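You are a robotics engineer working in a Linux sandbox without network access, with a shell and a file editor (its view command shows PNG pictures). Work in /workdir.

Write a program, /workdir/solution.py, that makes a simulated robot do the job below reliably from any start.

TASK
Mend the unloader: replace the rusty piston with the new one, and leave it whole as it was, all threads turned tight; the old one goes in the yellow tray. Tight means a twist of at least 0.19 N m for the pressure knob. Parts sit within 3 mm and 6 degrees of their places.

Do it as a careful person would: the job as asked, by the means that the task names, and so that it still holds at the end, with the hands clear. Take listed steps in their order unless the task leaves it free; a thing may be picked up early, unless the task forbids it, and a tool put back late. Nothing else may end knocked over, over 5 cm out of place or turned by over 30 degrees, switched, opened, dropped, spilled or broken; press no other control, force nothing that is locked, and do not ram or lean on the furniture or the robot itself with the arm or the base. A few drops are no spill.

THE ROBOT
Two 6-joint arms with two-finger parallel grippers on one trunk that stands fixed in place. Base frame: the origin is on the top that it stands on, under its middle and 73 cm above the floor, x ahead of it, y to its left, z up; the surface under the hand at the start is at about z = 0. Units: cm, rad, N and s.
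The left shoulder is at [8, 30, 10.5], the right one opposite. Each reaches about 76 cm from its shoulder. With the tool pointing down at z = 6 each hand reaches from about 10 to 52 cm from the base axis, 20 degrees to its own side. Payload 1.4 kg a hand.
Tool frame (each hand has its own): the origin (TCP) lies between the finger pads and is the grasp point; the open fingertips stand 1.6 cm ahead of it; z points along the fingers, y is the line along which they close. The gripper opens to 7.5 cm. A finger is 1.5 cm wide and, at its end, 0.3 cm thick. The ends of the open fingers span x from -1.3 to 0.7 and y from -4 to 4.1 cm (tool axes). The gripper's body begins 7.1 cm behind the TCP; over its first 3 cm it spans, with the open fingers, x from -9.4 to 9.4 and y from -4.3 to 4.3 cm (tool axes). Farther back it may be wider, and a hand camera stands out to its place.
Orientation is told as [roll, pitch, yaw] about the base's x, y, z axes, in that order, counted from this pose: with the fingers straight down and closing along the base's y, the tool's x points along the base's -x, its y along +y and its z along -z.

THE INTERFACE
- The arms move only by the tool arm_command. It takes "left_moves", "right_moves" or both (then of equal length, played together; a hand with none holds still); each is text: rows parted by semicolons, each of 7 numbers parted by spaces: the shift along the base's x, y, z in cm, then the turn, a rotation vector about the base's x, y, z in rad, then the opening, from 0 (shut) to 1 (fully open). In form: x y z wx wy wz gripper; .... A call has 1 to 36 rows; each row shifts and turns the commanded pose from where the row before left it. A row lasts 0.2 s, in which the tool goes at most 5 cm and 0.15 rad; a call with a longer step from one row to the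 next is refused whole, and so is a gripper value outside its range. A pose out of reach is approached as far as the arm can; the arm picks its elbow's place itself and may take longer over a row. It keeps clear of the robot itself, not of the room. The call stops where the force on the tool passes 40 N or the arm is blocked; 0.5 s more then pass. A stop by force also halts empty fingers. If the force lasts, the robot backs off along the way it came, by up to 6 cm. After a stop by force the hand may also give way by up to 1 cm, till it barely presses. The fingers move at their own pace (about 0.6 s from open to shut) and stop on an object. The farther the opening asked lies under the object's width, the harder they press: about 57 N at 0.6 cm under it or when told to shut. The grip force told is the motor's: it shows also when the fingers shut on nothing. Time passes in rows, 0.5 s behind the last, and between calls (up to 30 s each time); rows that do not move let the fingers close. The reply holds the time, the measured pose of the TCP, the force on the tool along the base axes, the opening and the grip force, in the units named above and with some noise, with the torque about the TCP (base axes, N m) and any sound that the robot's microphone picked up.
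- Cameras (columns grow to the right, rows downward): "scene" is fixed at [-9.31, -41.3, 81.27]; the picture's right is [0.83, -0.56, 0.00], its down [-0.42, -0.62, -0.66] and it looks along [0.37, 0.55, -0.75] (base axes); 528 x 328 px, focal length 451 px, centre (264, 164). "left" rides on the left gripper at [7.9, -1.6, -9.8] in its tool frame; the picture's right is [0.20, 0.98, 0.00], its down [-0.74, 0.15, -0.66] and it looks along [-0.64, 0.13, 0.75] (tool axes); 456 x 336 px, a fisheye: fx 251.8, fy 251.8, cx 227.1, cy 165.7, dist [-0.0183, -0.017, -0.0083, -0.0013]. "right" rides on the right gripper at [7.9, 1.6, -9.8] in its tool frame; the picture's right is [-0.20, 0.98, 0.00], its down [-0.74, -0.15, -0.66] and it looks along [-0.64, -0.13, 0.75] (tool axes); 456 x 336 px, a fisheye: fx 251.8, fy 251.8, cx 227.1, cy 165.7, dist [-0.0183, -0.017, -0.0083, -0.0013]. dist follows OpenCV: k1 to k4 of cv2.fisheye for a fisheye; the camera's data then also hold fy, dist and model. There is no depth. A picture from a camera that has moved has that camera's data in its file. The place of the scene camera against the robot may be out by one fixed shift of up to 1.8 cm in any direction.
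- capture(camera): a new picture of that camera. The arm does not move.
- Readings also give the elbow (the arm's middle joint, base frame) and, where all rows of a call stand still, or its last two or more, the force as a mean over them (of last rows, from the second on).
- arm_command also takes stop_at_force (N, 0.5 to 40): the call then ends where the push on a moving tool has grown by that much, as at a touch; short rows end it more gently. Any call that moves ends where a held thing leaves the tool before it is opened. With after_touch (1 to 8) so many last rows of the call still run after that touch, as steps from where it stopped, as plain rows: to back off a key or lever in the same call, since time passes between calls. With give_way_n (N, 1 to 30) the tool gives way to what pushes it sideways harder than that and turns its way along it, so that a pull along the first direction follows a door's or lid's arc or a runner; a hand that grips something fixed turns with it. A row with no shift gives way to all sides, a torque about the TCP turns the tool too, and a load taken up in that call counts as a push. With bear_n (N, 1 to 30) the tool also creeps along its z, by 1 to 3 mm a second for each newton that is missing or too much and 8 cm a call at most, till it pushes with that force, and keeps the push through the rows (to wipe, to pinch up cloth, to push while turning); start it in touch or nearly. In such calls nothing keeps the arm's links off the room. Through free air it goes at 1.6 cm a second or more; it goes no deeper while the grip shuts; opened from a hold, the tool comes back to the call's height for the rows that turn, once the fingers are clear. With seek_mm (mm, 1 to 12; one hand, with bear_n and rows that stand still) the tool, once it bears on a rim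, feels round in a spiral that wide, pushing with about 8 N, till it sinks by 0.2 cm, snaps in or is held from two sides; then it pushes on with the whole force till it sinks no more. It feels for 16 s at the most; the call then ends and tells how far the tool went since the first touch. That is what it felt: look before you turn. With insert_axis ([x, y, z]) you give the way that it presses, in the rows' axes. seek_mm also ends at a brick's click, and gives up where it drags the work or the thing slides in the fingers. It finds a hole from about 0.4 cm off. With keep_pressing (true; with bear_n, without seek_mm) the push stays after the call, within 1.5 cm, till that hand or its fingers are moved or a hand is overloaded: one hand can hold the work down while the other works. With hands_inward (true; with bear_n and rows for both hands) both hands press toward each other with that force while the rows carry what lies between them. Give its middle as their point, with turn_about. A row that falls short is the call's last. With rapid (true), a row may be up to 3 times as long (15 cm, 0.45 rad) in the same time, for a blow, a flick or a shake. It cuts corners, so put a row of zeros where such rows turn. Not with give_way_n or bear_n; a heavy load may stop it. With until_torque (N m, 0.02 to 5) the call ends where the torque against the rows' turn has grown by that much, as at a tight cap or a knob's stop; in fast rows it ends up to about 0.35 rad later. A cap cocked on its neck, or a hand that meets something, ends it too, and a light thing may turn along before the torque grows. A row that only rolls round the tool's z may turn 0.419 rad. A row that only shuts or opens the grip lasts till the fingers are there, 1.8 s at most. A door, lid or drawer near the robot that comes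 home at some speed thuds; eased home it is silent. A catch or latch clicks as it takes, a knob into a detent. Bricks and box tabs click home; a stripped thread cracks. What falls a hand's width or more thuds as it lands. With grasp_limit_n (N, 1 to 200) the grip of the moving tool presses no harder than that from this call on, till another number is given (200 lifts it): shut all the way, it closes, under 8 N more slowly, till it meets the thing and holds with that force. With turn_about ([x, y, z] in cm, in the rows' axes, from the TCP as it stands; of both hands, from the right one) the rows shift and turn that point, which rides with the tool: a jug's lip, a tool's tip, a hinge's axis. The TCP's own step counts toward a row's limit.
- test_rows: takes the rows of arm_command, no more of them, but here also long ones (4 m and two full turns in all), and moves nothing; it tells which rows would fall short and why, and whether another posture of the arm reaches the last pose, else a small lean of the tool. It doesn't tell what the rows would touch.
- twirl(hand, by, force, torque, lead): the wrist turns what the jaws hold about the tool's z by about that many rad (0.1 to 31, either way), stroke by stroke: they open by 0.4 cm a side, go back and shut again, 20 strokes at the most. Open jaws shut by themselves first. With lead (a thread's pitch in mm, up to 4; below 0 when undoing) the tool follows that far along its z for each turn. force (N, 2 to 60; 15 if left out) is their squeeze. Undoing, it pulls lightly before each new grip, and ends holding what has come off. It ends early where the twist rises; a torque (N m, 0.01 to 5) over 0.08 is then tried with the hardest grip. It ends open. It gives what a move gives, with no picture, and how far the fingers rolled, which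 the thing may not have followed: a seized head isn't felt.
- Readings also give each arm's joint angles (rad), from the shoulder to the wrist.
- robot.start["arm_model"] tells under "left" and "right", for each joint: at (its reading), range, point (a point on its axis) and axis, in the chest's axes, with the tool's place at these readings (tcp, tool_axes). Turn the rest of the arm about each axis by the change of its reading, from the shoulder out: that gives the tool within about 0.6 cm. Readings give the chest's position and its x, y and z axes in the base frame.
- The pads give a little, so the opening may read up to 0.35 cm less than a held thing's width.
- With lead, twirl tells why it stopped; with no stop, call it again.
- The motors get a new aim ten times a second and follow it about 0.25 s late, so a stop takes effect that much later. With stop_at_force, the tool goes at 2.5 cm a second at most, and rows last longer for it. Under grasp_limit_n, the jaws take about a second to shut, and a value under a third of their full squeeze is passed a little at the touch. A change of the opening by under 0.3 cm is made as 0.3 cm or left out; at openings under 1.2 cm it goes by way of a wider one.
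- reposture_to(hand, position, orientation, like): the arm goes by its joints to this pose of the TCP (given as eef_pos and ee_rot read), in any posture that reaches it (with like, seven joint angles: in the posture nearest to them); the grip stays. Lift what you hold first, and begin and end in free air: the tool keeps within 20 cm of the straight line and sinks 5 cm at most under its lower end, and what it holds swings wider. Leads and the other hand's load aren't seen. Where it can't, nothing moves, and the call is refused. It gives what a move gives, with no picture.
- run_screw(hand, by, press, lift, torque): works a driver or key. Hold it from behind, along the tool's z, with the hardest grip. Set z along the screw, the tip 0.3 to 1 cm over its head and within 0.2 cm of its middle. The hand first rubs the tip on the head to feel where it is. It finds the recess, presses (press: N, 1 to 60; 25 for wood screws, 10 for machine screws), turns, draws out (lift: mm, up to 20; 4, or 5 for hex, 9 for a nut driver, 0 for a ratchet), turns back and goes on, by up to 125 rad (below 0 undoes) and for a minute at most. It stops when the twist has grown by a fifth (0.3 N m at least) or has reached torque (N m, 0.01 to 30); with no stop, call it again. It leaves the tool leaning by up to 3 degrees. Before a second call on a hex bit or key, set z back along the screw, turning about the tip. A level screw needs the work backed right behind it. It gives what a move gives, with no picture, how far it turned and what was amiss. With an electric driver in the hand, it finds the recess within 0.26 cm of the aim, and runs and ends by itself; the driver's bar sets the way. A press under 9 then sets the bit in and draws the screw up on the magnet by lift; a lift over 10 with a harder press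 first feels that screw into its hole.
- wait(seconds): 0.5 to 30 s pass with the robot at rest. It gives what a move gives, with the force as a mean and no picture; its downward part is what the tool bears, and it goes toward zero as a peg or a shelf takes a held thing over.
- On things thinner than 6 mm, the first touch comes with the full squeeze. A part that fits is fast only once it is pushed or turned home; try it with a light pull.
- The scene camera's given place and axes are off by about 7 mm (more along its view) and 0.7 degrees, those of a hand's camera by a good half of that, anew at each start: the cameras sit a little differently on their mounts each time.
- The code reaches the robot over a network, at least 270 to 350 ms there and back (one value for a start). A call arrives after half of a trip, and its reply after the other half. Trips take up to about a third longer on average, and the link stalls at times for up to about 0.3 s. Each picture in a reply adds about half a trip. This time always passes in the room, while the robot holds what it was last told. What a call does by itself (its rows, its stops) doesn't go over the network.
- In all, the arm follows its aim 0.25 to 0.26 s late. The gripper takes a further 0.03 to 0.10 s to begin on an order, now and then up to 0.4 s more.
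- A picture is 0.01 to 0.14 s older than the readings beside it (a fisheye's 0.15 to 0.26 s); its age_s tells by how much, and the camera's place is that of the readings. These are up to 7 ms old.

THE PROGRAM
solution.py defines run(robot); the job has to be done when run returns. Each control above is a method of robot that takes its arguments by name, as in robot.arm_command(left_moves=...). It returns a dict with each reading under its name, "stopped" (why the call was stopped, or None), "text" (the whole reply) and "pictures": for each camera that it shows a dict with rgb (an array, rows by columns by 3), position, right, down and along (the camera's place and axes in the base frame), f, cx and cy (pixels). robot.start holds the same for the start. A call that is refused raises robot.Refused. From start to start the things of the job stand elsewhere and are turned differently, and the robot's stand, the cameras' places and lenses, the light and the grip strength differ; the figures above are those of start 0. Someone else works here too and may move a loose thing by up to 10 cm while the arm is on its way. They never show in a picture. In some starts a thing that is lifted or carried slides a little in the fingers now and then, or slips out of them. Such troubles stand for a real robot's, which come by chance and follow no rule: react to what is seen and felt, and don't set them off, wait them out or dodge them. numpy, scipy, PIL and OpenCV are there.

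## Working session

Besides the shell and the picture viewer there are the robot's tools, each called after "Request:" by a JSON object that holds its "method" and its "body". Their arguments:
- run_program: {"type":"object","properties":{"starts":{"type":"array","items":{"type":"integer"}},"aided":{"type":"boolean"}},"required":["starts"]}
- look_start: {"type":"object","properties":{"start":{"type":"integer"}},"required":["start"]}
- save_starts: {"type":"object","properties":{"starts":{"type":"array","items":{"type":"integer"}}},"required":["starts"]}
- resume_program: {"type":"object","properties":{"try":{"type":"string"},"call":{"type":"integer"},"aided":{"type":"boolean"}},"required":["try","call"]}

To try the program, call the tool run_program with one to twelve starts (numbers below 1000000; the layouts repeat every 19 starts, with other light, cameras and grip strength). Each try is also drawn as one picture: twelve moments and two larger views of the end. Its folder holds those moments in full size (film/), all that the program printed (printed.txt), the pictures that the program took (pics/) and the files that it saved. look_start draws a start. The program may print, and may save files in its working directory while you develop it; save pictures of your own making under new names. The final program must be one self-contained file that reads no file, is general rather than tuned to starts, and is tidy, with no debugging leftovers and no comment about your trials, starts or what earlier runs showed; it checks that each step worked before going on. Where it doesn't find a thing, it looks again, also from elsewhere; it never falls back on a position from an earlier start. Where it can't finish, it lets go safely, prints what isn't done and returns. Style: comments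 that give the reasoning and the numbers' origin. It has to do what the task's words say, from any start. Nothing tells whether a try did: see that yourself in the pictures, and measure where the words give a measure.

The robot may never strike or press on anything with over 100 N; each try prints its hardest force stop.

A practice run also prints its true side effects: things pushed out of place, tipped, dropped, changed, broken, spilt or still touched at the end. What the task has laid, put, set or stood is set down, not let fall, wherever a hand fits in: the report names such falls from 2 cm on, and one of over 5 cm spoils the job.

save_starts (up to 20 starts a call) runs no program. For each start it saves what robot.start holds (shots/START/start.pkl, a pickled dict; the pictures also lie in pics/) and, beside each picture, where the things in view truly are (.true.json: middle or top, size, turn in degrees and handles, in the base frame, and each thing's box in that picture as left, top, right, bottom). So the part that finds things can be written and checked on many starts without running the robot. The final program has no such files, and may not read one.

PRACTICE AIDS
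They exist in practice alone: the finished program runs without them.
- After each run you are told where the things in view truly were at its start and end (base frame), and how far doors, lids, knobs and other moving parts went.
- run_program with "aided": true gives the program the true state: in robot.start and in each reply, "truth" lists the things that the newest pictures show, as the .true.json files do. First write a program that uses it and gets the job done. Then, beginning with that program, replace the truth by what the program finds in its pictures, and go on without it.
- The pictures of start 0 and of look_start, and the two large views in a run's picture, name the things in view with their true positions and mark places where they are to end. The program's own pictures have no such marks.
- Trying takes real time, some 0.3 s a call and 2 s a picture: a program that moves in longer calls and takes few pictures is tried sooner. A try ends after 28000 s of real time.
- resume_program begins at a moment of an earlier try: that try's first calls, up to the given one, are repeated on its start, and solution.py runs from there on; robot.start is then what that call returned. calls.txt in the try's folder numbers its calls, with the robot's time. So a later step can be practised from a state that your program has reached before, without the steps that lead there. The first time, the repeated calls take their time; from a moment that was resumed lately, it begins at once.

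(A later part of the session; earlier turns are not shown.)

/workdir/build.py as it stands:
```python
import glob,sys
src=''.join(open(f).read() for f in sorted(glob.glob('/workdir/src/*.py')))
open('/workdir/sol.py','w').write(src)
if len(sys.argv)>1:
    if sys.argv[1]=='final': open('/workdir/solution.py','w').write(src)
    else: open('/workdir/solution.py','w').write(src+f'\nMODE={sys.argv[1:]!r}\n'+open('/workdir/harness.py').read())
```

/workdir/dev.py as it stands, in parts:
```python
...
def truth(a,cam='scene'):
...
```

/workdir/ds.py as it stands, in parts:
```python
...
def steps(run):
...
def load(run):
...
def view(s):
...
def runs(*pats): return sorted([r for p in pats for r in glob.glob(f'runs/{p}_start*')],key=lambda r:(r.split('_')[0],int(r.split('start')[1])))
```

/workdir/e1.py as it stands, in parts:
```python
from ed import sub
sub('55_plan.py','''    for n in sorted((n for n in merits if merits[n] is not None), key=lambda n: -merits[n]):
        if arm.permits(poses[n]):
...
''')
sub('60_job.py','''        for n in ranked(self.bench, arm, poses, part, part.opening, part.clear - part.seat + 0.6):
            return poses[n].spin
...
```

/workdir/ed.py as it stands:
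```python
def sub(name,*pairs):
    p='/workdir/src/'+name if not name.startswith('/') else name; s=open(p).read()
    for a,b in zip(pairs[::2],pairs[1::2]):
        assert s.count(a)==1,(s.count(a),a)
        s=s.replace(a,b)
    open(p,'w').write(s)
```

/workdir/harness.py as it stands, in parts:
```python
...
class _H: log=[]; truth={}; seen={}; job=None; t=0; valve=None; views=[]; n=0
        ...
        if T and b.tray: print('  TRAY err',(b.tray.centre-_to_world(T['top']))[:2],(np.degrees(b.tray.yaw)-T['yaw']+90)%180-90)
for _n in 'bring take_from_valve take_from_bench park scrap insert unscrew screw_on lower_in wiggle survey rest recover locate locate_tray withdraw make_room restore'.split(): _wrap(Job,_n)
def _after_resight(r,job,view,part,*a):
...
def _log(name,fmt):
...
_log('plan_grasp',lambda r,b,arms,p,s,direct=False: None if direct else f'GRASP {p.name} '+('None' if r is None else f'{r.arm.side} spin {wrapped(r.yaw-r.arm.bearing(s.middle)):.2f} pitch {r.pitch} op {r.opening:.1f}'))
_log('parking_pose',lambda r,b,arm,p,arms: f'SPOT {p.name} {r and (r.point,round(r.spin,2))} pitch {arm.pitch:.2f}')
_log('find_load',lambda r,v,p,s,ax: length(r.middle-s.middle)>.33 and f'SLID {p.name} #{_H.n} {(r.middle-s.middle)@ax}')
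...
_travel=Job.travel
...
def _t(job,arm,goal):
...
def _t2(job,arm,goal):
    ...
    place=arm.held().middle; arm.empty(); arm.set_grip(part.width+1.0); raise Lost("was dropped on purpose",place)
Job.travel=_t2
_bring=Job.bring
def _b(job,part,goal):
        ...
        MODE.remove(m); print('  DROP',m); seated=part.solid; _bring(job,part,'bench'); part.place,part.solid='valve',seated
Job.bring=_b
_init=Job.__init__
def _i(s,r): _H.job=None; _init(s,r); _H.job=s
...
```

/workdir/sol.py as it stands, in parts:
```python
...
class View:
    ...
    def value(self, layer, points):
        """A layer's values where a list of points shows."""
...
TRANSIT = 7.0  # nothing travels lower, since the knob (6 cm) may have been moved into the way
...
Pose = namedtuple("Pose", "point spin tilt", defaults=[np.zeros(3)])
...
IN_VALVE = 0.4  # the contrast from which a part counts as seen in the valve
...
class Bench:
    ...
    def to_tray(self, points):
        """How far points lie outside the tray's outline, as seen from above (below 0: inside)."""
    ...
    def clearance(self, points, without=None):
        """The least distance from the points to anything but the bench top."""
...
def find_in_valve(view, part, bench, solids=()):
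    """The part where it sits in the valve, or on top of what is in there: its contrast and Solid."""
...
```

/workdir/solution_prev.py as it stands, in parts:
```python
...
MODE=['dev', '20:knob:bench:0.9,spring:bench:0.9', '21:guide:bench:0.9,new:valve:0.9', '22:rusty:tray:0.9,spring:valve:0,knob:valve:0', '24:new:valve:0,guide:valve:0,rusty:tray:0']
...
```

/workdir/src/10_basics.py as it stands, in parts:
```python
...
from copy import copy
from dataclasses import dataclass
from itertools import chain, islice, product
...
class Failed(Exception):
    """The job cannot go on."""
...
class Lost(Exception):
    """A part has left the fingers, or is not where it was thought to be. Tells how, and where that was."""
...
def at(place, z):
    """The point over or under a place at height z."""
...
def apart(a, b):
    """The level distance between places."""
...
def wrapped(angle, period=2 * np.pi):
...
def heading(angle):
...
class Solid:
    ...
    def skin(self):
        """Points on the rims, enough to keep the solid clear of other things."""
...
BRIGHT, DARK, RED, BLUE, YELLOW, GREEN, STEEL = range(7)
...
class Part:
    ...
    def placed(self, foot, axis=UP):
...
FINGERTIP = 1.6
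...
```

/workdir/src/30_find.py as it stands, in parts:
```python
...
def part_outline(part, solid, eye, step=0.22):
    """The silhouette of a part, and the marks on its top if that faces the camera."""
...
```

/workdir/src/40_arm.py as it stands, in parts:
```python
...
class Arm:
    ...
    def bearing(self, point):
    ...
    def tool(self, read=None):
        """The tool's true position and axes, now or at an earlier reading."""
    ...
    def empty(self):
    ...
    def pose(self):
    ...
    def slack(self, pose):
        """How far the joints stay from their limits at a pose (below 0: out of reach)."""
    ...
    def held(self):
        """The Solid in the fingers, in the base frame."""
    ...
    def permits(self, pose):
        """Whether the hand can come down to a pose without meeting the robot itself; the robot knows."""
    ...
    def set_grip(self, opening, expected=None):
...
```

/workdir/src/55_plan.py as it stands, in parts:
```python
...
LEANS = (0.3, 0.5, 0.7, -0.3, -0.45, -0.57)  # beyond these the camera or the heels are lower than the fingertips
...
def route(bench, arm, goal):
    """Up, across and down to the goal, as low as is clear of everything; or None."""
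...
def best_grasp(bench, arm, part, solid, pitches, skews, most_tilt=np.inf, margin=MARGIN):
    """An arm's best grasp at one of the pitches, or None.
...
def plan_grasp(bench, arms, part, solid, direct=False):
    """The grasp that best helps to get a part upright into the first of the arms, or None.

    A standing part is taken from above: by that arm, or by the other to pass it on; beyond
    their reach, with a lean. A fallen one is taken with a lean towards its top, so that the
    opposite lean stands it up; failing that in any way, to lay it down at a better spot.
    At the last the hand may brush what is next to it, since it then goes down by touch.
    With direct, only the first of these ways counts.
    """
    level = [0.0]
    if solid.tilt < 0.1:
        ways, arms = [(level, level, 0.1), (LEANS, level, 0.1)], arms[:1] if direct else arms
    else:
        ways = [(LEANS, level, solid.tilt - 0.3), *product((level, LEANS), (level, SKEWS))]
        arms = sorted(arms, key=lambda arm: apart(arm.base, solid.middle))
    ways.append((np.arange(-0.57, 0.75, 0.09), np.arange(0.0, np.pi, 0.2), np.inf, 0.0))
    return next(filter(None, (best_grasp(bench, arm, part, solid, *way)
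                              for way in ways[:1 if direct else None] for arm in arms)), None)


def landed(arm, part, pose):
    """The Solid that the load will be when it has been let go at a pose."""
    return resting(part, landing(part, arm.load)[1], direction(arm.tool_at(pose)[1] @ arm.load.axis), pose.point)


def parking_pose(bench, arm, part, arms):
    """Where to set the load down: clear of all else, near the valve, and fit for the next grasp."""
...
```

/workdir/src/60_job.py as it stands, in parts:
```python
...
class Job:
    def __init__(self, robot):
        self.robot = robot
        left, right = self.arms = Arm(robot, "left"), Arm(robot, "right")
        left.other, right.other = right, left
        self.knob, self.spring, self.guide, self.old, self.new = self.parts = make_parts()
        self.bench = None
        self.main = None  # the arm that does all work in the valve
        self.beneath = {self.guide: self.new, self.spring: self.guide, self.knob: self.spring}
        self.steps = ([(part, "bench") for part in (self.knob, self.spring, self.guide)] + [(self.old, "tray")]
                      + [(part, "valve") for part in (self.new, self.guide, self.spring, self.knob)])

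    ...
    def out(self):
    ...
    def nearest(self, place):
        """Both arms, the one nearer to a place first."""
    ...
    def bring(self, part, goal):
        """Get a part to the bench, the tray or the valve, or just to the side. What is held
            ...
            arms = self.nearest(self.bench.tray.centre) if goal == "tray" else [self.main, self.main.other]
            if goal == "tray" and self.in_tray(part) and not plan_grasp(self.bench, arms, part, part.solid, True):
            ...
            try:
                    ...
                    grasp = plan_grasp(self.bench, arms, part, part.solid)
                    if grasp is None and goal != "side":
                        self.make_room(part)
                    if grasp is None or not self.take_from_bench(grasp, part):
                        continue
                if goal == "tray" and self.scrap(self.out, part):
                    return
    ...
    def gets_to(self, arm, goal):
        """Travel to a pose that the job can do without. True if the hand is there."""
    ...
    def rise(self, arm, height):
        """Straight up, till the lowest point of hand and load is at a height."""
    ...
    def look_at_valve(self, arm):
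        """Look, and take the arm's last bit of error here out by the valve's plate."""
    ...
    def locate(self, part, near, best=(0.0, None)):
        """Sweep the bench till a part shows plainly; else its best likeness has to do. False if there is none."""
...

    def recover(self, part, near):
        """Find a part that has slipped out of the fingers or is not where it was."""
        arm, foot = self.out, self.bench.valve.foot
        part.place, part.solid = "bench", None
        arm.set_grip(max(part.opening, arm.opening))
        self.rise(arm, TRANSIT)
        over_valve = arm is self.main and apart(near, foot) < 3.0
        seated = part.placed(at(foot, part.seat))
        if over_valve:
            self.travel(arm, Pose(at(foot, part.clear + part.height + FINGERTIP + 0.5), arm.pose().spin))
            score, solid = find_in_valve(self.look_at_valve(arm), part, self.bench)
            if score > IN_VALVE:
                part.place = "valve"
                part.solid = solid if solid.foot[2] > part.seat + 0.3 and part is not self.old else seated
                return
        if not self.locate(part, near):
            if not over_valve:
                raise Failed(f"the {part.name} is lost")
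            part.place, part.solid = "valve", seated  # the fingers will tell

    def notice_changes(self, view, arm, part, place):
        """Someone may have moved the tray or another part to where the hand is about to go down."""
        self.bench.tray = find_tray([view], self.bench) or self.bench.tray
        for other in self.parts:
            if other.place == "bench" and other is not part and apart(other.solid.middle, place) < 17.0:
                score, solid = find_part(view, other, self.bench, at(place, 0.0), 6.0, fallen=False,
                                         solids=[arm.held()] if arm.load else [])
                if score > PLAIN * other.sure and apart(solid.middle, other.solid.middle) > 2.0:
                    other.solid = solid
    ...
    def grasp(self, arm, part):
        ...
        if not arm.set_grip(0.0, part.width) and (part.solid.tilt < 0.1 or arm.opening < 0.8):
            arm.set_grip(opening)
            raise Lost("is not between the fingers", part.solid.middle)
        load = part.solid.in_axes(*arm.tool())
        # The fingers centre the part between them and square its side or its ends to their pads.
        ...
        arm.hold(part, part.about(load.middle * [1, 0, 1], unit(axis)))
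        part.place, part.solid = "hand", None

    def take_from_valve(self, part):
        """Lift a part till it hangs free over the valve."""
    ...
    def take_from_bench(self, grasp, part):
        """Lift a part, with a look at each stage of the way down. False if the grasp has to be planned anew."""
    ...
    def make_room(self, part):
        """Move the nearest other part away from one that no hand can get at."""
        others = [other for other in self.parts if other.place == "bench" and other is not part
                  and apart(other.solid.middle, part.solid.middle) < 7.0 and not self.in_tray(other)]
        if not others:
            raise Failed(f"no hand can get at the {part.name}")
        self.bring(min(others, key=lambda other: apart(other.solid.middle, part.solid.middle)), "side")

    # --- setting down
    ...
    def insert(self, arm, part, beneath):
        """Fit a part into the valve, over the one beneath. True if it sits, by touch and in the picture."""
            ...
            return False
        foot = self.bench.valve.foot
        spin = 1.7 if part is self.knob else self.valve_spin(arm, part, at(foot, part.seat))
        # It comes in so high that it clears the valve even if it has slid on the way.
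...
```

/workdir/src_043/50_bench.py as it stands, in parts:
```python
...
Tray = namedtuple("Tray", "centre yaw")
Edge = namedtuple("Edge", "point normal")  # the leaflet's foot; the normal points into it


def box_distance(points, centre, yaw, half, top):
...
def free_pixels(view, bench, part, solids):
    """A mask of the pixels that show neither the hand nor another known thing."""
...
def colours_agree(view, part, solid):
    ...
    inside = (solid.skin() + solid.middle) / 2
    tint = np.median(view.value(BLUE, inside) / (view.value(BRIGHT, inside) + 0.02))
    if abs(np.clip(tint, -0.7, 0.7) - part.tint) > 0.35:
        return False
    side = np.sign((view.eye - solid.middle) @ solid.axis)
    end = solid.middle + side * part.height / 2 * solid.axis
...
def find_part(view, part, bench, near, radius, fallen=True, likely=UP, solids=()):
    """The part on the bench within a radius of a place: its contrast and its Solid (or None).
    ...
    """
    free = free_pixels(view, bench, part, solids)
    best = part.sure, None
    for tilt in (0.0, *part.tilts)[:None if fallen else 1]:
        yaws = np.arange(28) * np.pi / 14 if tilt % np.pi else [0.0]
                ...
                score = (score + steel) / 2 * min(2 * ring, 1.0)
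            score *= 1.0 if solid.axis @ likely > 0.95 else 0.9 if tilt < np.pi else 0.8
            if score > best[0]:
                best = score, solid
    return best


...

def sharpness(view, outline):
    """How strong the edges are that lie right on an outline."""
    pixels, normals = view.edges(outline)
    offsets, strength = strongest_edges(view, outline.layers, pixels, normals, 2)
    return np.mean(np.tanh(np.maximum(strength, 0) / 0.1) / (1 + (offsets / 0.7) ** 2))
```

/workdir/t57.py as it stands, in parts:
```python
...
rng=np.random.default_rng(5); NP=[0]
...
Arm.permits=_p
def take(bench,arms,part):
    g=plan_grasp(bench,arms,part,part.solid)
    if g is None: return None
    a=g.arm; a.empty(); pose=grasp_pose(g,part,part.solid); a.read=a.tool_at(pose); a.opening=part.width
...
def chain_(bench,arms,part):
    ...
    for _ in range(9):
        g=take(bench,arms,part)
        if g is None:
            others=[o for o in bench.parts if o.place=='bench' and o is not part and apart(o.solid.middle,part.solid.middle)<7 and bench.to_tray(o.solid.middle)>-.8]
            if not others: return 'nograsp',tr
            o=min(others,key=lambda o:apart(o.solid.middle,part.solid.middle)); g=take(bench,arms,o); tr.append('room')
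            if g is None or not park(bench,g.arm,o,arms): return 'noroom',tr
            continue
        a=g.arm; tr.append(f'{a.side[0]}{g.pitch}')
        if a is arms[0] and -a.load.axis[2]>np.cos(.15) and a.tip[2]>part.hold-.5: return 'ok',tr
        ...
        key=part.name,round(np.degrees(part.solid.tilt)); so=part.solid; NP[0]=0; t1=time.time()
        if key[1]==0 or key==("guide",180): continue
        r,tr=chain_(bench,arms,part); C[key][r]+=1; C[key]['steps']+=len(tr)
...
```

```bash
cd /workdir && python - <<'E'
from ed import sub
sub('55_plan.py','''    At the last the hand may brush what is next to it, since it then goes down by touch.
''','','''    ways.append((np.arange(-0.57, 0.75, 0.09), np.arange(0.0, np.pi, 0.2), np.inf, 0.0))
''','','''def landed(arm, part, pose):''','''def tight_grasp(bench, arms, part):
    """The last resort: any grasp at all, even one that brushes what is near. It goes down by touch."""
    pitches, skews = np.arange(min(LEANS), max(LEANS), 0.09), np.arange(0.0, np.pi, 0.2)
    for arm in arms:
        if grasp := best_grasp(bench, arm, part, part.solid, pitches, skews, margin=0.0):
            return grasp
    raise Failed(f"no hand can get at the {part.name}")


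def landed(arm, part, pose):''')
sub('60_job.py','''                    if grasp is None and goal != "side":
                        self.make_room(part)
                    if grasp is None or not self.take_from_bench(grasp, part):
                        continue
''','''                    if grasp is None and goal != "side" and self.make_room(part):
                        continue
                    if not self.take_from_bench(grasp or tight_grasp(self.bench, arms, part), part):
                        continue
''','''from one that no hand can get at."""''','''from one that no hand can get at. False if none is near."""''',
'''        if not others:
            raise Failed(f"no hand can get at the {part.name}")
        self.bring(min(others, key=lambda other: apart(other.solid.middle, part.solid.middle)), "side")
''','''        if others:
            self.bring(min(others, key=lambda other: apart(other.solid.middle, part.solid.middle)), "side")
        return bool(others)
''')
E
cat o1.txt; cat > t84.py <<'E'
# in-valve scores with an empty hand: sought part vs what is on top in the valve
from ds import *
import collections,pickle
from multiprocessing import Pool
ORDER=['knob','spring','guide','new piston','rusty piston']
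def job(r):
    R=[]
    try: D=load(r)
    except Exception: return R
    for s in D:
        if not s.side or s.load is not None or s.step=='survey' or apart(s.tool[0],s.bench.valve.foot)>2.5: continue
        inv=[n for n in ORDER if n in s.truth and apart(s.truth[n][0],s.bench.valve.foot)<1 and s.truth[n][0][2]>3]
        top=inv[0] if inv else 'empty'
        if top=='knob' and s.n%3: continue
        sought={'empty':['new piston','rusty piston'],'rusty piston':['guide'],'new piston':['guide'],'guide':['spring'],'spring':['knob'],'knob':[]}[top]+([top] if inv else [])
        v=view(s)
        for n in sought:
            sc,so=find_in_valve(v,s.parts[n],s.bench); R.append((n,top,round(float(sc),2),round(so.foot[2],1) if so else 0,round(s.tool[0][2],1),r[5:],s.n))
    return R
if __name__=='__main__':
    with Pool(2,maxtasksperchild=1) as p: R=[x for r in p.map(job,[r for r in runs('035','036','041','042','045') if not r.endswith(('210','212'))],1) for x in r]
    G=collections.defaultdict(list)
    for x in R: G[x[:2]].append(x[2:])
    for k in sorted(G):
        v=sorted(G[k]); print(k,len(v),np.percentile([x[0] for x in v],[0,5,50,95,100]),v[:2] if k[0]==k[1] else v[-3:])
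E
```

```text
(no output)
```

```bash
cd /workdir && while pgrep -f t82.py >/dev/null; do sleep 10; done; cat o1.txt; export OMP_NUM_THREADS=1; python t84.py
```

```text
195

real	18m38.611s
user	36m24.122s
sys	0m3.086s
('guide', 'guide') 148 [0.41 0.51 0.93 1.   1.  ] [(0.41, np.float64(4.0), np.float64(9.2), '036_start62', 224), (0.42, np.float64(4.0), np.float64(8.9), '041_start158', 249)]
('guide', 'new piston') 50 [0.06 0.13 0.18 0.27 0.36] [(0.28, np.float64(4.2), np.float64(9.9), '042_start170', 214), (0.28, np.float64(7.2), np.float64(9.9), '042_start180', 209), (0.36, np.float64(4.4), np.float64(12.0), '035_start30', 314)]
('guide', 'rusty piston') 106 [0.05 0.12 0.18 0.25 0.32] [(0.27, np.float64(7.6), np.float64(7.5), '035_start30', 151), (0.28, np.float64(7.4), np.float64(7.3), '041_start158', 158), (0.32, np.float64(7.6), np.float64(7.4), '042_start176', 152)]
('knob', 'knob') 18 [0.67 0.72 0.83 0.91 0.92] [(0.67, np.float64(4.4), np.float64(12.8), '041_start146', 345), (0.73, np.float64(4.4), np.float64(12.9), '041_start167', 354)]
('knob', 'spring') 147 [0.1  0.11 0.16 0.24 0.28] [(0.27, np.float64(8.4), np.float64(8.8), '045_start209', 106), (0.27, np.float64(8.6), np.float64(8.8), '036_start70', 103), (0.28, np.float64(8.8), np.float64(8.8), '035_start31', 101)]
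('new piston', 'empty') 3 [0.28 0.28 0.32 0.35 0.35] [(0.28, np.float64(2.2), np.float64(11.9), '045_start207', 194), (0.32, np.float64(3.2), np.float64(11.8), '045_start207', 197), (0.35, np.float64(3.8), np.float64(12.2), '045_start208', 207)]
('new piston', 'new piston') 50 [0.44 0.49 0.65 0.81 0.83] [(0.44, np.float64(2.8), np.float64(9.9), '042_start170', 214), (0.47, np.float64(3.6), np.float64(12.0), '035_start30', 314)]
('rusty piston', 'empty') 3 [0.29 0.3  0.4  0.45 0.45] [(0.29, np.float64(4.2), np.float64(11.8), '045_start207', 197), (0.4, np.float64(5.6), np.float64(11.9), '045_start207', 194), (0.45, np.float64(5.8), np.float64(12.2), '045_start208', 207)]
('rusty piston', 'rusty piston') 106 [0.2  0.25 0.38 0.51 0.57] [(0.2, np.float64(5.8), np.float64(7.4), '036_start63', 156), (0.21, np.float64(3.0), np.float64(7.4), '041_start146', 157)]
('spring', 'guide') 148 [0.   0.01 0.05 0.12 0.28] [(0.14, np.float64(7.5), np.float64(7.4), '041_start150', 130), (0.17, np.float64(7.5), np.float64(7.4), '042_start169', 130), (0.28, np.float64(6.3), np.float64(9.2), '036_start66', 251)]
('spring', 'spring') 147 [0.52 0.65 0.91 1.   1.  ] [(0.52, np.float64(6.5), np.float64(8.8), '045_start214', 151), (0.54, np.float64(6.5), np.float64(8.9), '045_start213', 108)]
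```

```bash
cd /workdir && cat > t85.py <<'E'
import pickle,numpy as np,collections
np.set_printoptions(suppress=True,precision=2,linewidth=200)
F=pickle.load(open('cand_false.pkl','rb')); R=pickle.load(open('cand_true.pkl','rb'))
def right(r,c): return abs(np.degrees(c['tilt'])-r['t'])<20 or (r['name']=='spring' and abs(180-np.degrees(c['tilt'])-r['t'])<20)
def good(r,c): return right(r,c) and np.linalg.norm((c['mid']-r['c'])[:2])<.9
for name in ('knob','spring','guide','rusty piston','new piston'):
    L=[(c,r) for r in F if r['name']==name for c in r['cands']]
    V=[r for r in F if r['name']==name]
    T=[max([c for c in r['cands'] if good(r,c)],key=lambda c:c['sharp']) for r in R if r['name']==name and any(good(r,c) for c in r['cands'])]
    print('==',name,len(V))
    for nm,f in dict(score=lambda c:c['score'],sharp=lambda c:c['sharp'],prod=lambda c:c['score']*c['sharp']).items():
        print('  ',nm,'false max/view',np.percentile([max([f(c) for c in r['cands']] or [0]) for r in V],[50,75,90,100]),'true',np.percentile([f(c) for c in T],[0,2,10,50]))
    seen=set()
    for c,r in sorted(L,key=lambda x:-x[0]['score']):
        if (r['run'],r['n']) in seen: continue
        seen.add((r['run'],r['n']))
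        if len(seen)>6: break
        print('      ',r['run'],r['n'],round(c['score'],2),round(c['sharp'],2),'tilt',round(c['tilt'],1),c['mid'],'col',np.array(c['col']),'vis',round(c['vis'],2),'d',round(c['dist']))
E
python t85.py
```

```text
== knob 39
   score false max/view [0.43 0.46 0.48 0.53] true [0.44 0.68 0.84 0.98]
   sharp false max/view [0.32 0.39 0.58 0.76] true [0.26 0.5  0.61 0.83]
   prod false max/view [0.14 0.18 0.25 0.33] true [0.12 0.35 0.53 0.81]
       042_start176 266 0.53 0.33 tilt 1.6 [17.32  4.07  2.21] col [ 0.66  0.02 -0.02  0.02  0.02] vis 0.66 d 24
       045_start207 197 0.49 0.36 tilt 1.6 [27.47  9.27  2.16] col [ 0.72 -0.01  0.02 -0.02 -0.04] vis 0.94 d 29
       036_start67 542 0.49 0.35 tilt 1.6 [24.45 21.28  2.37] col [ 0.99 -0.02  0.04 -0.04 -0.1 ] vis 0.9 d 26
       032_start26 170 0.48 0.23 tilt 1.6 [27.89 17.16  2.45] col [ 0.4   0.09 -0.06  0.06 -0.  ] vis 0.62 d 16
       036_start61 260 0.48 0.28 tilt 1.6 [ 37.17 -29.37   2.32] col [ 0.9  -0.03  0.05 -0.05 -0.12] vis 0.44 d 24
       041_start103 152 0.48 0.29 tilt 1.6 [ 35.2  -12.8    2.24] col [ 0.45  0.01 -0.01  0.01  0.02] vis 0.52 d 21
== spring 39
   score false max/view [0. 0. 0. 0.] true [0.55 0.62 0.85 0.93]
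   sharp false max/view [0. 0. 0. 0.] true [0.31 0.39 0.57 0.68]
   prod false max/view [0. 0. 0. 0.] true [0.17 0.26 0.48 0.63]
== guide 39
   score false max/view [0.28 0.34 0.39 0.45] true [0.5  0.6  0.8  0.93]
   sharp false max/view [0.19 0.24 0.32 0.4 ] true [0.4  0.46 0.58 0.77]
   prod false max/view [0.05 0.07 0.1  0.14] true [0.25 0.28 0.45 0.72]
       035_start29 140 0.45 0.2 tilt 0.9 [ 31.05 -23.86   1.34] col [ 1.01 -0.01  0.01 -0.01  0.02] vis 0.61 d 27
       037_start72 326 0.4 0.21 tilt 0.9 [ 18.63 -27.83   1.28] col [ 0.69 -0.01  0.   -0.    0.  ] vis 0.45 d 31
       045_start209 334 0.39 0.24 tilt 1.6 [15.66 -9.9   1.9 ] col [ 1.06  0.01 -0.01  0.01  0.03] vis 0.68 d 33
       037_start76 256 0.39 0.18 tilt 0.9 [20.03  8.28  1.33] col [ 0.91 -0.07  0.12 -0.12 -0.24] vis 0.39 d 29
       032_start29 190 0.39 0.17 tilt 1.6 [ 24.41 -23.43   1.54] col [ 0.94 -0.   -0.    0.    0.02] vis 0.5 d 33
       035_start21 313 0.39 0.14 tilt 0.9 [33.78 27.99  1.31] col [ 1.11 -0.03  0.05 -0.05 -0.09] vis 0.53 d 30
== rusty piston 39
   score false max/view [0.64 0.74 0.82 0.88] true [0.53 0.57 0.83 1.  ]
   sharp false max/view [0.39 0.46 0.48 0.6 ] true [0.3  0.33 0.72 0.87]
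   prod false max/view [0.22 0.3  0.36 0.45] true [0.17 0.2  0.62 0.86]
       032_start26 168 0.88 0.32 tilt 1.7 [33.43 15.35  0.8 ] col [ 0.35  0.17 -0.22  0.22  0.25] vis 0.67 d 22
       045_start209 338 0.88 0.35 tilt 1.7 [21.92 -3.18  1.24] col [ 0.33  0.21 -0.28  0.28  0.34] vis 0.7 d 31
       041_start139 150 0.87 0.41 tilt 1.7 [10.46 -7.48  1.18] col [ 0.46  0.51 -0.66  0.66  0.75] vis 0.67 d 31
       036_start69 148 0.84 0.45 tilt 1.7 [ 21.21 -13.88   1.18] col [ 0.42  0.47 -0.58  0.58  0.56] vis 1.0 d 31
       037_start72 165 0.81 0.42 tilt 1.7 [ 18.03 -22.16   0.84] col [ 0.39  0.45 -0.53  0.53  0.44] vis 1.0 d 30
       032_start31 175 0.81 0.28 tilt 1.7 [30.48 -6.42  0.84] col [ 0.38  0.25 -0.35  0.35  0.49] vis 0.7 d 21
== new piston 39
   score false max/view [0.16 0.19 0.21 0.42] true [0.3  0.33 0.39 0.53]
   sharp false max/view [0.23 0.28 0.33 0.41] true [0.2  0.23 0.27 0.42]
   prod false max/view [0.02 0.03 0.04 0.11] true [0.06 0.08 0.1  0.23]
       045_start207 368 0.42 0.25 tilt 0.0 [ 45.15 -15.79   2.17] col [ 1.08  0.12 -0.14  0.14  0.1 ] vis 0.64 d 30
       045_start209 301 0.31 0.3 tilt 1.7 [40.65 22.    0.79] col [ 1.38  0.14 -0.18  0.18  0.19] vis 0.57 d 24
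       037_start74 204 0.22 0.13 tilt 0.0 [22.98  1.7   2.13] col [ 1.01 -0.01  0.01 -0.01  0.03] vis 0.78 d 32
       042_start180 129 0.22 0.14 tilt 0.0 [23.81  4.06  2.21] col [ 1.14 -0.03  0.02 -0.02  0.02] vis 1.0 d 18
       039_start113 132 0.2 0.18 tilt 0.0 [30.96 -0.14  2.08] col [ 0.99 -0.02  0.04 -0.04 -0.06] vis 0.72 d 18
       042_start176 123 0.2 0.2 tilt 0.0 [29.39  0.7   2.2 ] col [ 1.79  0.2  -0.25  0.25  0.26] vis 0.26 d 28
```

```bash
cd /workdir && cat >> t85.py <<'E'
print()
for name in ('knob','spring','guide','rusty piston','new piston'):
    T=[max([c for c in r['cands'] if good(r,c)],key=lambda c:c['sharp']) for r in R if r['name']==name and any(good(r,c) for c in r['cands'])]
    g=lambda c:c['col'][4]/(c['col'][0]+.02)
    print(name,'true green ratio',np.percentile([g(c) for c in T],[0,50,100]))
L=[(c,r) for r in F if r['name']=='rusty piston' for c in r['cands']]
print(np.sort([g(c) for c,r in L if c['score']>.5]))
for c,r in sorted([x for x in L if g(x[0])<.4],key=lambda x:-x[0]['score'])[:8]: print('      ',r['run'],r['n'],round(c['score'],2),round(c['sharp'],2),'tilt',round(c['tilt'],1),c['mid'],'col',np.array(c['col']),'vis',round(c['vis'],2),'d',round(c['dist']))
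for r in R:
    if r['name'] in('rusty piston','knob') and r['cands']:
        b=max(r['cands'],key=lambda c:c['sharp']); b2=max(r['cands'],key=lambda c:c['score']*c['sharp'])
        if not(good(r,b) and good(r,b2)):
            print(r['name'],r['run'],r['n'],r['t'],r['c'])
            for c in (b,b2): print('        ',round(c['score'],2),round(c['sharp'],2),'tilt',round(c['tilt'],1),c['mid'],'vis',round(c['vis'],2),'d',round(c['dist']),round(g(c),2))
E
python t85.py | sed -n '/^$/,$p'
```

```text
knob true green ratio [-0.66 -0.09  0.01]
spring true green ratio [-1.36 -1.02 -0.4 ]
guide true green ratio [-0.72  0.08  0.2 ]
rusty piston true green ratio [-0.88 -0.52 -0.27]
new piston true green ratio [-0.23 -0.04  0.09]
[0.45 0.55 0.6  0.61 0.65 0.68 0.69 0.71 0.75 0.8  0.84 0.86 0.87 0.88 0.91 0.91 0.91 0.92 0.93 0.94 0.94 0.95 0.95 0.96 0.96 0.96 0.96 0.96 0.96 0.96 0.97 0.97 0.97 0.98 1.   1.   1.   1.01 1.01
 1.01 1.01 1.01 1.01 1.02 1.02 1.02 1.02 1.02 1.03 1.03 1.03 1.05 1.06 1.06 1.07 1.07 1.07 1.07 1.07 1.07 1.08 1.08 1.09 1.09 1.09 1.11 1.12 1.13 1.13 1.13 1.14 1.15 1.15 1.15 1.16 1.16 1.16 1.17
 1.17 1.2  1.22 1.24 1.24 1.25 1.26 1.27 1.27 1.27 1.28 1.29 1.3  1.32 1.33 1.33 1.33 1.35 1.37 1.38 1.39 1.4  1.4  1.42 1.47 1.47 1.5  1.5  1.51 1.52 1.57 1.6  1.66 1.67]
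       035_start26 289 0.35 0.28 tilt 0.0 [33.38 23.25  2.16] col [ 0.66  0.14 -0.17  0.17  0.19] vis 1.0 d 25
       036_start67 193 0.34 0.16 tilt 0.0 [15.53  9.95  2.44] col [ 0.68  0.24 -0.28  0.28  0.23] vis 0.69 d 23
       036_start67 193 0.34 0.15 tilt 0.0 [15.63 10.07  2.11] col [ 0.68  0.21 -0.25  0.25  0.2 ] vis 0.71 d 24
       039_start103 230 0.33 0.3 tilt 0.0 [22.88 -8.69  2.19] col [ 0.99  0.1  -0.14  0.14  0.25] vis 0.7 d 22
       039_start103 230 0.31 0.15 tilt 0.0 [ 27.69 -16.1    2.45] col [ 0.53  0.13 -0.17  0.17  0.21] vis 1.0 d 16
       036_start69 148 0.25 0.19 tilt 0.0 [ 20.53 -14.24   2.53] col [ 1.12  0.2  -0.24  0.24  0.24] vis 1.0 d 31
       035_start29 194 0.19 0.53 tilt 1.7 [27.45  3.77  0.85] col [ 0.89  1.6  -0.83  0.83 -3.83] vis 0.13 d 24
knob 035_start31 199 0 [24.38 -1.64  3.  ]
         0.82 0.83 tilt 0.0 [24.41 -1.33  2.95] vis 0.57 d 19 -0.07
         0.96 0.82 tilt 3.1 [24.41 -1.31  2.73] vis 0.7 d 19 -0.05
knob 036_start62 227 0 [ 9.58 10.61  3.  ]
         0.3 0.22 tilt 1.6 [9.9  9.64 2.18] vis 0.83 d 18 -1.77
         0.3 0.22 tilt 1.6 [9.9  9.64 2.18] vis 0.83 d 18 -1.77
rusty piston 037_start76 265 0 [16.38 -1.98  2.6 ]
         0.86 0.69 tilt 1.7 [14.79 -2.01  1.34] vis 1.0 d 23 -0.78
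         0.86 0.69 tilt 1.7 [14.79 -2.01  1.34] vis 1.0 d 23 -0.78
rusty piston 037_start77 201 96 [ 29.   -13.57   1.2 ]
         0.65 0.4 tilt 1.7 [ 29.91 -14.95   1.44] vis 1.0 d 24 0.22
         0.65 0.4 tilt 1.7 [ 29.91 -14.95   1.44] vis 1.0 d 24 0.22
knob 041_start141 298 0 [19.73 -1.98  3.  ]
         0.97 0.91 tilt 0.0 [19.88 -2.24  3.  ] vis 0.65 d 26 0.01
         1.0 0.9 tilt 3.1 [19.9  -2.27  2.77] vis 0.77 d 26 0.02
knob 042_start141 172 0 [19.01 -2.5   3.  ]
         0.58 0.91 tilt 0.0 [19.14 -2.65  2.82] vis 0.39 d 26 -0.06
         0.79 0.89 tilt 3.1 [19.15 -2.73  2.66] vis 0.53 d 27 -0.05
rusty piston 042_start174 228 0 [19.36  7.59  2.6 ]
         0.81 0.84 tilt 0.0 [19.53  7.49  2.6 ] vis 1.0 d 27 -0.7
         0.98 0.76 tilt 1.7 [18.22  7.44  1.17] vis 1.0 d 29 -0.68
rusty piston 042_start180 191 0 [19.76 -2.01  2.6 ]
         0.77 0.81 tilt 0.0 [19.82 -1.93  2.58] vis 1.0 d 26 -0.49
         0.97 0.73 tilt 1.7 [19.21 -3.11  1.13] vis 1.0 d 28 -0.51
knob 045_start207 282 0 [19.13 -3.17  3.  ]
         0.27 0.16 tilt 1.6 [20.03 -3.86  2.24] vis 1.0 d 22 -0.34
         0.27 0.16 tilt 1.6 [20.03 -3.86  2.24] vis 1.0 d 22 -0.34
knob 045_start211 313 180 [36.84 22.84  3.  ]
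         0.36 0.19 tilt 1.6 [37.38 23.55  2.36] vis 1.0 d 21 -0.23
         0.36 0.19 tilt 1.6 [37.38 23.55  2.36] vis 1.0 d 21 -0.23
knob 045_start214 130 180 [8.79 6.81 3.  ]
         0.44 0.26 tilt 3.1 [8.15 6.81 2.98] vis 0.87 d 20 -0.33
         0.49 0.26 tilt 1.6 [8.4  6.08 2.19] vis 0.74 d 21 -0.09
```

```bash
cd /workdir && python - <<'E'
from ed import sub
sub('50_bench.py','''    tint = np.median(view.value(BLUE, inside) / (view.value(BRIGHT, inside) + 0.02))
    if abs(np.clip(tint, -0.7, 0.7) - part.tint) > 0.35:
        return False
''','''    tint, green = (np.median(view.value(layer, inside) / (view.value(BRIGHT, inside) + 0.02))
                   for layer in (BLUE, GREEN))
    # The tray's shaded rim has the tint of rust, but is greener than any of the parts.
    if abs(np.clip(tint, -0.7, 0.7) - part.tint) > 0.35 or green > 0.4:
        return False
''',
'''    free = free_pixels(view, bench, part, solids)
    best = part.sure, None
''','''    free, likenesses = free_pixels(view, bench, part, solids), []
''',
'''            score *= 1.0 if solid.axis @ likely > 0.95 else 0.9 if tilt < np.pi else 0.8
            if score > best[0]:
                best = score, solid
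    return best
''','''            weight = 1.0 if solid.axis @ likely > 0.95 else 0.95
            if weight * score > part.sure:
                likenesses.append(Likeness(weight * score, weight * sharpness(view, outline, free), solid))
    if not likenesses:
        return part.sure, None
    # The contrast tells where the part is. How it lies there shows better in how exactly the edges fit.
    best = max(likenesses, key=lambda likeness: likeness.contrast)
    rivals = [likeness for likeness in likenesses
              if likeness.contrast > 0.7 * best.contrast and apart(likeness.solid.middle, best.solid.middle) < 2.5]
    return best.contrast, max(rivals, key=lambda likeness: likeness.sharpness).solid
''',
'''Edge = namedtuple("Edge", "point normal")  # the leaflet's foot; the normal points into it
''','''Edge = namedtuple("Edge", "point normal")  # the leaflet's foot; the normal points into it
Likeness = namedtuple("Likeness", "contrast sharpness solid")
''',
'''def sharpness(view, outline):
    """How strong the edges are that lie right on an outline."""
''','''def sharpness(view, outline, free=None):
    """How strong the edges are that lie right on an outline. With a mask, only free pixels count."""
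''',
'''    return np.mean(np.tanh(np.maximum(strength, 0) / 0.1) / (1 + (offsets / 0.7) ** 2))
''','''    counts = None if free is None else cv2.remap(free, np.float32(pixels[None]), None, cv2.INTER_NEAREST)[0]
    return np.average(np.tanh(np.maximum(strength, 0) / 0.1) / (1 + (offsets / 0.7) ** 2), weights=counts)
''')
E
python build.py; cat > t86.py <<'E'
# every logged resight of a bench part: new find_part vs truth
from ds import *
import re,collections,pickle,sys
from multiprocessing import Pool
HH={'new piston':2.2,'rusty piston':2.2,'spring':1.6,'guide':1.05,'knob':3.}
def job(r):
    R=[]
    try: D={s.n:s for s in load(r)}
    except Exception: return R
    for l in open(r+'/out.txt'):
        m=re.match(r'  PART (.*) #(\d+) (\[.*?\]) .*believed (\d+)',l)
        if not m or int(m[2]) not in D: continue
        s=D[int(m[2])]; name=m[1]; p=s.parts[name]
        if name not in s.truth or p.solid is None or not s.side: continue
        c,t,_=s.truth[name]
        if apart(c,p.solid.middle)>2: continue
        sc,so=find_part(view(s),p,s.bench,at(p.solid.middle,0),2.0 if p.solid.tilt<.1 else 3.5,likely=p.solid.axis)
        R.append((name,t,round(np.degrees(p.solid.tilt)),so and round(np.degrees(so.tilt)),sc,so and c-so.foot-HH[name]*so.axis,np.array(m[3][1:-1].split(),float),int(m[4]),r[5:],s.n))
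    return R
if __name__=='__main__':
    with Pool(2,maxtasksperchild=1) as p: R=[x for r in p.map(job,[r for r in runs('032','035','036','037','039','041','042','045') if not r.endswith(('210','212'))],1) for x in r]
    pickle.dump(R,open('res.pkl','wb'))
    G=collections.defaultdict(list)
    for x in R: G[x[0],0 if x[0]=='spring' and x[1]>170 else round(x[1]/30)*30].append(x)
    def ok(x,b): return abs(b-x[1])<20 or x[0]=='spring' and abs(180-b-x[1])<20
    for k in sorted(G):
        v=G[k]; none=[x for x in v if x[3] is None]; bad=[x for x in v if x[3] is not None and not ok(x,x[3])]; gd=[x for x in v if x[3] is not None and ok(x,x[3])]
        print(k,len(v),'none',len(none),'wrong',len(bad),'(was',sum(not ok(x,x[7]) for x in v),') rms new',np.sqrt(np.mean([x[5]**2 for x in gd],0)) if gd else '','old',np.sqrt(np.mean([x[6]**2 for x in gd],0)) if gd else '')
        for x in bad[:6]: print('      ',x[1:4],round(x[4],2),x[8:])
E
export OMP_NUM_THREADS=1; time python t86.py
```

```text
('guide', 0) 307 none 1 wrong 0 (was 0 ) rms new [0.17 0.15 0.16] old [0.16 0.15 0.15]
('guide', 60) 11 none 0 wrong 0 (was 0 ) rms new [0.12 0.12 0.24] old [0.14 0.15 0.25]
('guide', 180) 20 none 1 wrong 3 (was 12 ) rms new [0.07 0.2  0.11] old [0.07 0.17 0.1 ]
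       (180, 0, 0) 0.93 ('032_start29', 257)
       (180, 0, 0) 0.87 ('032_start29', 259)
       (180, 0, 0) 0.77 ('032_start29', 262)
('knob', 0) 297 none 7 wrong 0 (was 0 ) rms new [0.14 0.14 0.12] old [0.14 0.14 0.12]
('knob', 90) 20 none 0 wrong 0 (was 0 ) rms new [0.18 0.17 0.17] old [0.17 0.11 0.21]
('knob', 180) 2 none 0 wrong 0 (was 0 ) rms new [0.14 0.09 0.13] old [0.15 0.09 0.13]
('new piston', 0) 372 none 2 wrong 0 (was 0 ) rms new [0.14 0.19 0.13] old [0.14 0.19 0.13]
('new piston', 90) 74 none 0 wrong 0 (was 0 ) rms new [0.22 0.18 0.23] old [0.2  0.19 0.22]
('rusty piston', 0) 77 none 0 wrong 0 (was 0 ) rms new [0.13 0.18 0.1 ] old [0.13 0.18 0.1 ]
('spring', 0) 272 none 2 wrong 0 (was 0 ) rms new [0.13 0.14 0.15] old [0.13 0.14 0.15]
real	3m38.977s
user	6m58.084s
sys	0m6.716s
```

```bash
cd /workdir && python - <<'E'
from ed import sub
sub('50_bench.py','''                likenesses.append(Likeness(weight * score, weight * sharpness(view, outline, free), solid))
''','''                shape = part_outline(replace(part, glints=()), solid, view.eye)  # alike for every tilt
                likenesses.append(Likeness(weight * score, weight * sharpness(view, shape, free), solid))
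''')
sub('10_basics.py','from dataclasses import dataclass','from dataclasses import dataclass, replace')
E
python build.py; export OMP_NUM_THREADS=1; time python t86.py
```

```text
('guide', 0) 307 none 1 wrong 0 (was 0 ) rms new [0.17 0.15 0.16] old [0.16 0.15 0.15]
('guide', 60) 11 none 0 wrong 0 (was 0 ) rms new [0.12 0.12 0.24] old [0.14 0.15 0.25]
('guide', 180) 20 none 1 wrong 0 (was 12 ) rms new [0.09 0.19 0.1 ] old [0.09 0.15 0.1 ]
('knob', 0) 297 none 7 wrong 0 (was 0 ) rms new [0.14 0.14 0.12] old [0.14 0.14 0.12]
('knob', 90) 20 none 0 wrong 0 (was 0 ) rms new [0.18 0.17 0.17] old [0.17 0.11 0.21]
('knob', 180) 2 none 0 wrong 0 (was 0 ) rms new [0.14 0.09 0.13] old [0.15 0.09 0.13]
('new piston', 0) 372 none 2 wrong 0 (was 0 ) rms new [0.14 0.19 0.13] old [0.14 0.19 0.13]
('new piston', 90) 74 none 0 wrong 0 (was 0 ) rms new [0.22 0.18 0.23] old [0.2  0.19 0.22]
('rusty piston', 0) 77 none 0 wrong 0 (was 0 ) rms new [0.13 0.18 0.1 ] old [0.13 0.18 0.1 ]
('spring', 0) 272 none 2 wrong 0 (was 0 ) rms new [0.13 0.14 0.15] old [0.13 0.14 0.15]
real	3m15.245s
user	6m12.448s
sys	0m5.640s
```

```bash
cd /workdir && python - <<'E'
from ed import sub
s=open('src/60_job.py').read()
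a=s.index('    def recover(self, part, near):'); b=s.index('    def notice_changes(')
s=s[:a]+'''    def recover(self, part, near):
        """Find a part that has slipped out of the fingers or is not where it was."""
        arm, foot = self.out, self.bench.valve.foot
        self.vain_grasps += part.place == "valve" and part.solid is not None
        part.place, part.solid = "bench", None
        arm.set_grip(max(part.opening, arm.opening))
        self.rise(arm, TRANSIT)
        # The hand goes on for some cm before a loss shows.
        maybe_in = apart(near, foot) < 9.0 and self.vain_grasps < 3
        solid = self.seek_in_valve(part) if maybe_in else None
        if solid is None and self.locate(part, near):
            return
        if not maybe_in:
            raise Failed(f"the {part.name} is lost")
        # If it shows nowhere, the fingers will tell.
        cocked = solid is not None and solid.foot[2] > part.seat + 0.3 and part is not self.old
        part.place, part.solid = "valve", solid if cocked else part.placed(at(foot, part.seat))

    def seek_in_valve(self, part):
        """The Solid of a lost part, if it shows in the valve or on top of it."""
        foot = self.bench.valve.foot
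        part.solid = part.placed(at(foot, part.clear))  # the hand keeps clear of the highest that it can be
        there = self.gets_to(self.main, Pose(at(foot, part.clear + part.height + FINGERTIP + 0.5), self.main.pose().spin))
        part.solid = None
        score, solid = find_in_valve(self.look_at_valve(self.main), part, self.bench) if there else (0.0, None)
        return solid if score > IN_VALVE else None

'''+s[b:]
open('src/60_job.py','w').write(s)
sub('60_job.py','''        self.main = None  # the arm that does all work in the valve
''','''        self.main = None  # the arm that does all work in the valve
        self.vain_grasps = 0  # how often in a row the fingers have found nothing in the valve
''','''        part.place, part.solid = "hand", None

    def take_from_valve''','''        part.place, part.solid, self.vain_grasps = "hand", None, 0

    def take_from_valve''',
'''        there = self.gets_to(self.main, Pose(at(foot, part.clear + part.height + FINGERTIP + 0.5), self.main.pose().spin))
''','''        there = self.gets_to(arm, Pose(at(foot, part.clear + part.height + FINGERTIP + 0.5), arm.pose().spin))
''','''        foot = self.bench.valve.foot
        part.solid = part.placed(at(foot, part.clear))''','''        arm, foot = self.main, self.bench.valve.foot
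        part.solid = part.placed(at(foot, part.clear))''','self.look_at_valve(self.main), part','self.look_at_valve(arm), part')
E
grep -n "restore" -A8 src/60_job.py | sed -n 1,40p
```

```text
62:                if beneath and beneath.solid is None and not self.restore(beneath):
63-                    beneath = None  # it is there, and only does not show from over the valve
64-            except Blocked as trouble:
65-                print(f"Planning anew: {trouble}.")
66-            except Lost as loss:
67-                how, where = loss.args
68-                print(f"The {part.name} {how}.")
69-                self.recover(part, at(where, 0.0))
70-        raise Failed(f"the {part.name} does not get to the {goal}")
--
72:    def restore(self, part):
73-        """Seek a part that no longer shows in the valve, and fit it again. True if it had come out."""
74-        self.recover(part, self.bench.valve.foot)
75-        gone = part.place == "bench"
76-        self.bring(part, "valve")
77-        return gone
78-
79-    def withdraw(self):
80-        """Set down whatever a hand still holds, and get the hands clear."""
```

```bash
cd /workdir && python - <<'E'
from ed import sub
sub('60_job.py','''        self.vain_grasps += part.place == "valve" and part.solid is not None
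''','','''            arm.set_grip(opening)
            raise Lost("is not between''','''            arm.set_grip(opening)
            self.vain_grasps += part.place == "valve"
            raise Lost("is not between''')
s=open('harness.py').read()
s=s.replace('''Job.travel=_t2
''','''_H.flips=0
def _t3(job,arm,goal):
    # FLIP=<starts>: drop the guide again and again till it lies on its head
    if any(m.startswith('FLIP=') and str(_START) in m[5:].split(',') for m in MODE) and _H.flips<6 and arm.load is not None and job.guide.place=='hand':
        if _H.truth.get('piston guide',{}).get('tilt',0)>160: _H.flips=9; print('  FLIPPED')
        else:
            _t(job,arm,goal)
            if apart(arm.pose().point,job.bench.valve.foot)<5: return
            _H.flips+=1; print('  DROP flip'); rng=np.random.default_rng(_H.n); pose=arm.pose()
            for _ in range(40):
                yaw=rng.uniform(-1.6,1.6); p=Pose(at(pose.point,7),yaw,-rng.uniform(.4,.9)*rng.choice([-1,1])*heading(arm.bearing(pose.point)+yaw+np.pi/2))
                if arm.slack(p)>.05 and job.bench.clearance(arm.skin(p,7))>.8 and route(job.bench,arm,p): _travel(job,arm,p); break
            place=arm.held().middle; arm.empty(); arm.set_grip(job.guide.opening); job.steps.insert(0,(job.guide,'side')) if job.steps[0][1]!='side' else None
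            raise Lost("was dropped on purpose",place)
    return _t2(job,arm,goal)
Job.travel=_t2
''')
open('harness.py','w').write(s)
E
cat t40.py | head -40
```

```text
# coverage of grasp plans for fallen parts
from ds import *
import sys,pickle,time,collections
class R: pass
def arms_of(run):
    D=pickle.load(open(run+'/log.pkl','rb')); r=R(); r.start=D['log'][0][2]
    return [Arm(r,'left'),Arm(r,'right')]
Arm.permits=lambda s,p: True
def cases(n,seed=0):
    rng=np.random.default_rng(seed); out=[]
    B=[]
    for r in runs('021','023','029'):
        D=load(r); c=[s for s in D if s.step.startswith('take_from_bench') and 'new' in s.step]
        if c: B.append((r,c[0].raw,arms_of(r)))
    while len(out)<n:
        r,raw,arms=B[rng.integers(len(B))]
        parts={p.name:p for p in make_parts()}
        for nm,pl,so in raw['parts']: parts[nm].place=pl; parts[nm].solid=so and parts[nm].placed(*so)
        b=raw['bench']; bench=Bench(Valve(*b['valve']),list(parts.values())); bench.tray=Tray(*b['tray']); bench.leaflet=Edge(*b['leaflet'])
        part=parts[rng.choice(['knob','spring','guide','new piston'])]
        a=rng.uniform(); p=at(bench.valve.foot*a+part.solid.foot*(1-a),0)+np.r_[rng.normal(0,3,2),0]
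        tilt=rng.choice([0,part.tilts[0],part.tilts[0],part.tilts[-1]]); so=resting(part,tilt,rng.uniform(0,6.28),bench.floor(p))
        pts=np.vstack([so.skin(),so.middle[None]])
        if bench.clearance(pts,without=part)<.05 or bench.room(p[None])[0]<1: continue
        part.solid=so; out.append((bench,sorted(arms,key=lambda a:apart(a.base,bench.valve.foot)),part))
    return out
if __name__=='__main__':
    C=collections.defaultdict(collections.Counter); t=time.time()
    for bench,arms,part in cases(int(sys.argv[1])):
        g=plan_grasp(bench,arms,part,part.solid)
        k='none' if g is None else 'lean' if g.pitch else 'top'
        if g is None:
            others=[p for p in bench.parts if p is not part and p.solid is not None]
            o=min(others,key=lambda p:apart(p.solid.middle,part.solid.middle)); o.solid=None
            if plan_grasp(bench,arms,part,part.solid): k='blocker'
        C[part.name,round(np.degrees(part.solid.tilt))][k]+=1
    for k in sorted(C): print(k,dict(C[k]))
    print(time.time()-t)
```

```bash
cd /workdir && python - <<'E'
s=open('harness.py').read()
a=s.index('_H.flips=0'); b=s.index('Job.travel=_t2')
s=s[:a]+s[b:]
s=s.replace('''Job.bring=_b
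''','''def _flip(job,part,goal):
    _b(job,part,goal)
    if part is job.guide and goal=='bench' and any(m.startswith('FLIP=') and str(_START) in m[5:].split(',') for m in MODE):
        for k in range(7):
            if _H.truth['piston guide']['tilt']>160: print('  FLIPPED'); return
            g=plan_grasp(job.bench,job.nearest(part.solid.middle),part,part.solid)
            if g is None: return
            if not job.take_from_bench(g,part): continue
            arm=g.arm; print('  DROP flip'); rng=np.random.default_rng(_H.n); pose=parking_pose(job.bench,arm,part,[arm]) or arm.pose()
            for _ in range(40):
                yaw=rng.uniform(-1.6,1.6); p=Pose(at(pose.point,7),yaw,-rng.uniform(.4,.9)*rng.choice([-1,1])*heading(arm.bearing(pose.point)+yaw+np.pi/2))
                if arm.slack(p)>.05 and job.bench.clearance(arm.skin(p,7))>.8 and route(job.bench,arm,p) and arm.permits(p): _travel(job,arm,p); break
            place=arm.held().middle; arm.empty(); arm.set_grip(part.opening); job.recover(part,at(place,0))
Job.bring=_flip
''')
s=s.replace("make_room restore'","make_room restore seek_in_valve'")
s=s.replace("_log('parking_pose'","_log('tight_grasp',lambda r,b,arms,p: f'TIGHT {p.name} {r.arm.side} spin {wrapped(r.yaw-r.arm.bearing(p.solid.middle)):.2f} pitch {r.pitch:.2f} op {r.opening:.1f}')\n_log('parking_pose'")
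open('harness.py','w').write(s)
s=open('t57.py').read()
s=s.replace('def take(bench,arms,part):\n    g=plan_grasp(bench,arms,part,part.solid)\n','def take(bench,arms,part,tight=False):\n    g=plan_grasp(bench,arms,part,part.solid)\n    if g is None and tight:\n        try: g=tight_grasp(bench,arms,part)\n        except Failed: pass\n')
s=s.replace('''        g=take(bench,arms,part)
        if g is None:
            others=[o for o in bench.parts if o.place=='bench' and o is not part and apart(o.solid.middle,part.solid.middle)<7 and bench.to_tray(o.solid.middle)>-.8]
''','''        others=[o for o in bench.parts if o.place=='bench' and o is not part and apart(o.solid.middle,part.solid.middle)<7 and bench.to_tray(o.solid.middle)>-.8]
        g=take(bench,arms,part,not others)
        if g is None:
''').replace('g=take(bench,arms,o);','g=take(bench,arms,o,True);').replace('if key[1]==0 or key==("guide",180): continue','if key[1]==0: continue').replace("{g.pitch}')","{g.pitch:.2f}'+'T'*(g.margin==0))")
open('t57.py','w').write(s)
E
python build.py; export OMP_NUM_THREADS=1; (timeout 560 python t57.py 60 1 > o1.txt 2>&1 &); timeout 560 python t57.py 60 2 > o2.txt 2>&1; sleep 5; cat o1.txt o2.txt
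```

```text
25 ('guide', 180) ok ['l0.00', 'l0.70', 'l0.30', 'l0.30', 'l0.00'] rel [-6.    5.14] axis -28 valve [32.86  6.98] tray 13.2 [29] 3
42 ('guide', 180) ok ['r0.00', 'r0.70', 'r0.30', 'r-0.30', 'l0.00'] rel [-5.1   2.35] axis -87 valve [33.27  2.39] tray 5.6 [29] 3
('guide', 53) {'ok': 7, 'steps': 15}
('guide', 180) {'ok': 6, 'steps': 26}
('knob', 90) {'ok': 3, 'steps': 7}
('knob', 180) {'ok': 1, 'steps': 3}
('new piston', 95) {'ok': 18, 'steps': 52}
('spring', 90) {'ok': 11, 'steps': 30}
79.95583510398865
('guide', 53) {'ok': 8, 'steps': 17}
('guide', 180) {'ok': 1, 'steps': 4}
('knob', 90) {'ok': 4, 'steps': 12}
('knob', 180) {'ok': 3, 'steps': 9}
('new piston', 95) {'ok': 12, 'steps': 34}
('spring', 90) {'ok': 15, 'steps': 43}
82.44497489929199
```

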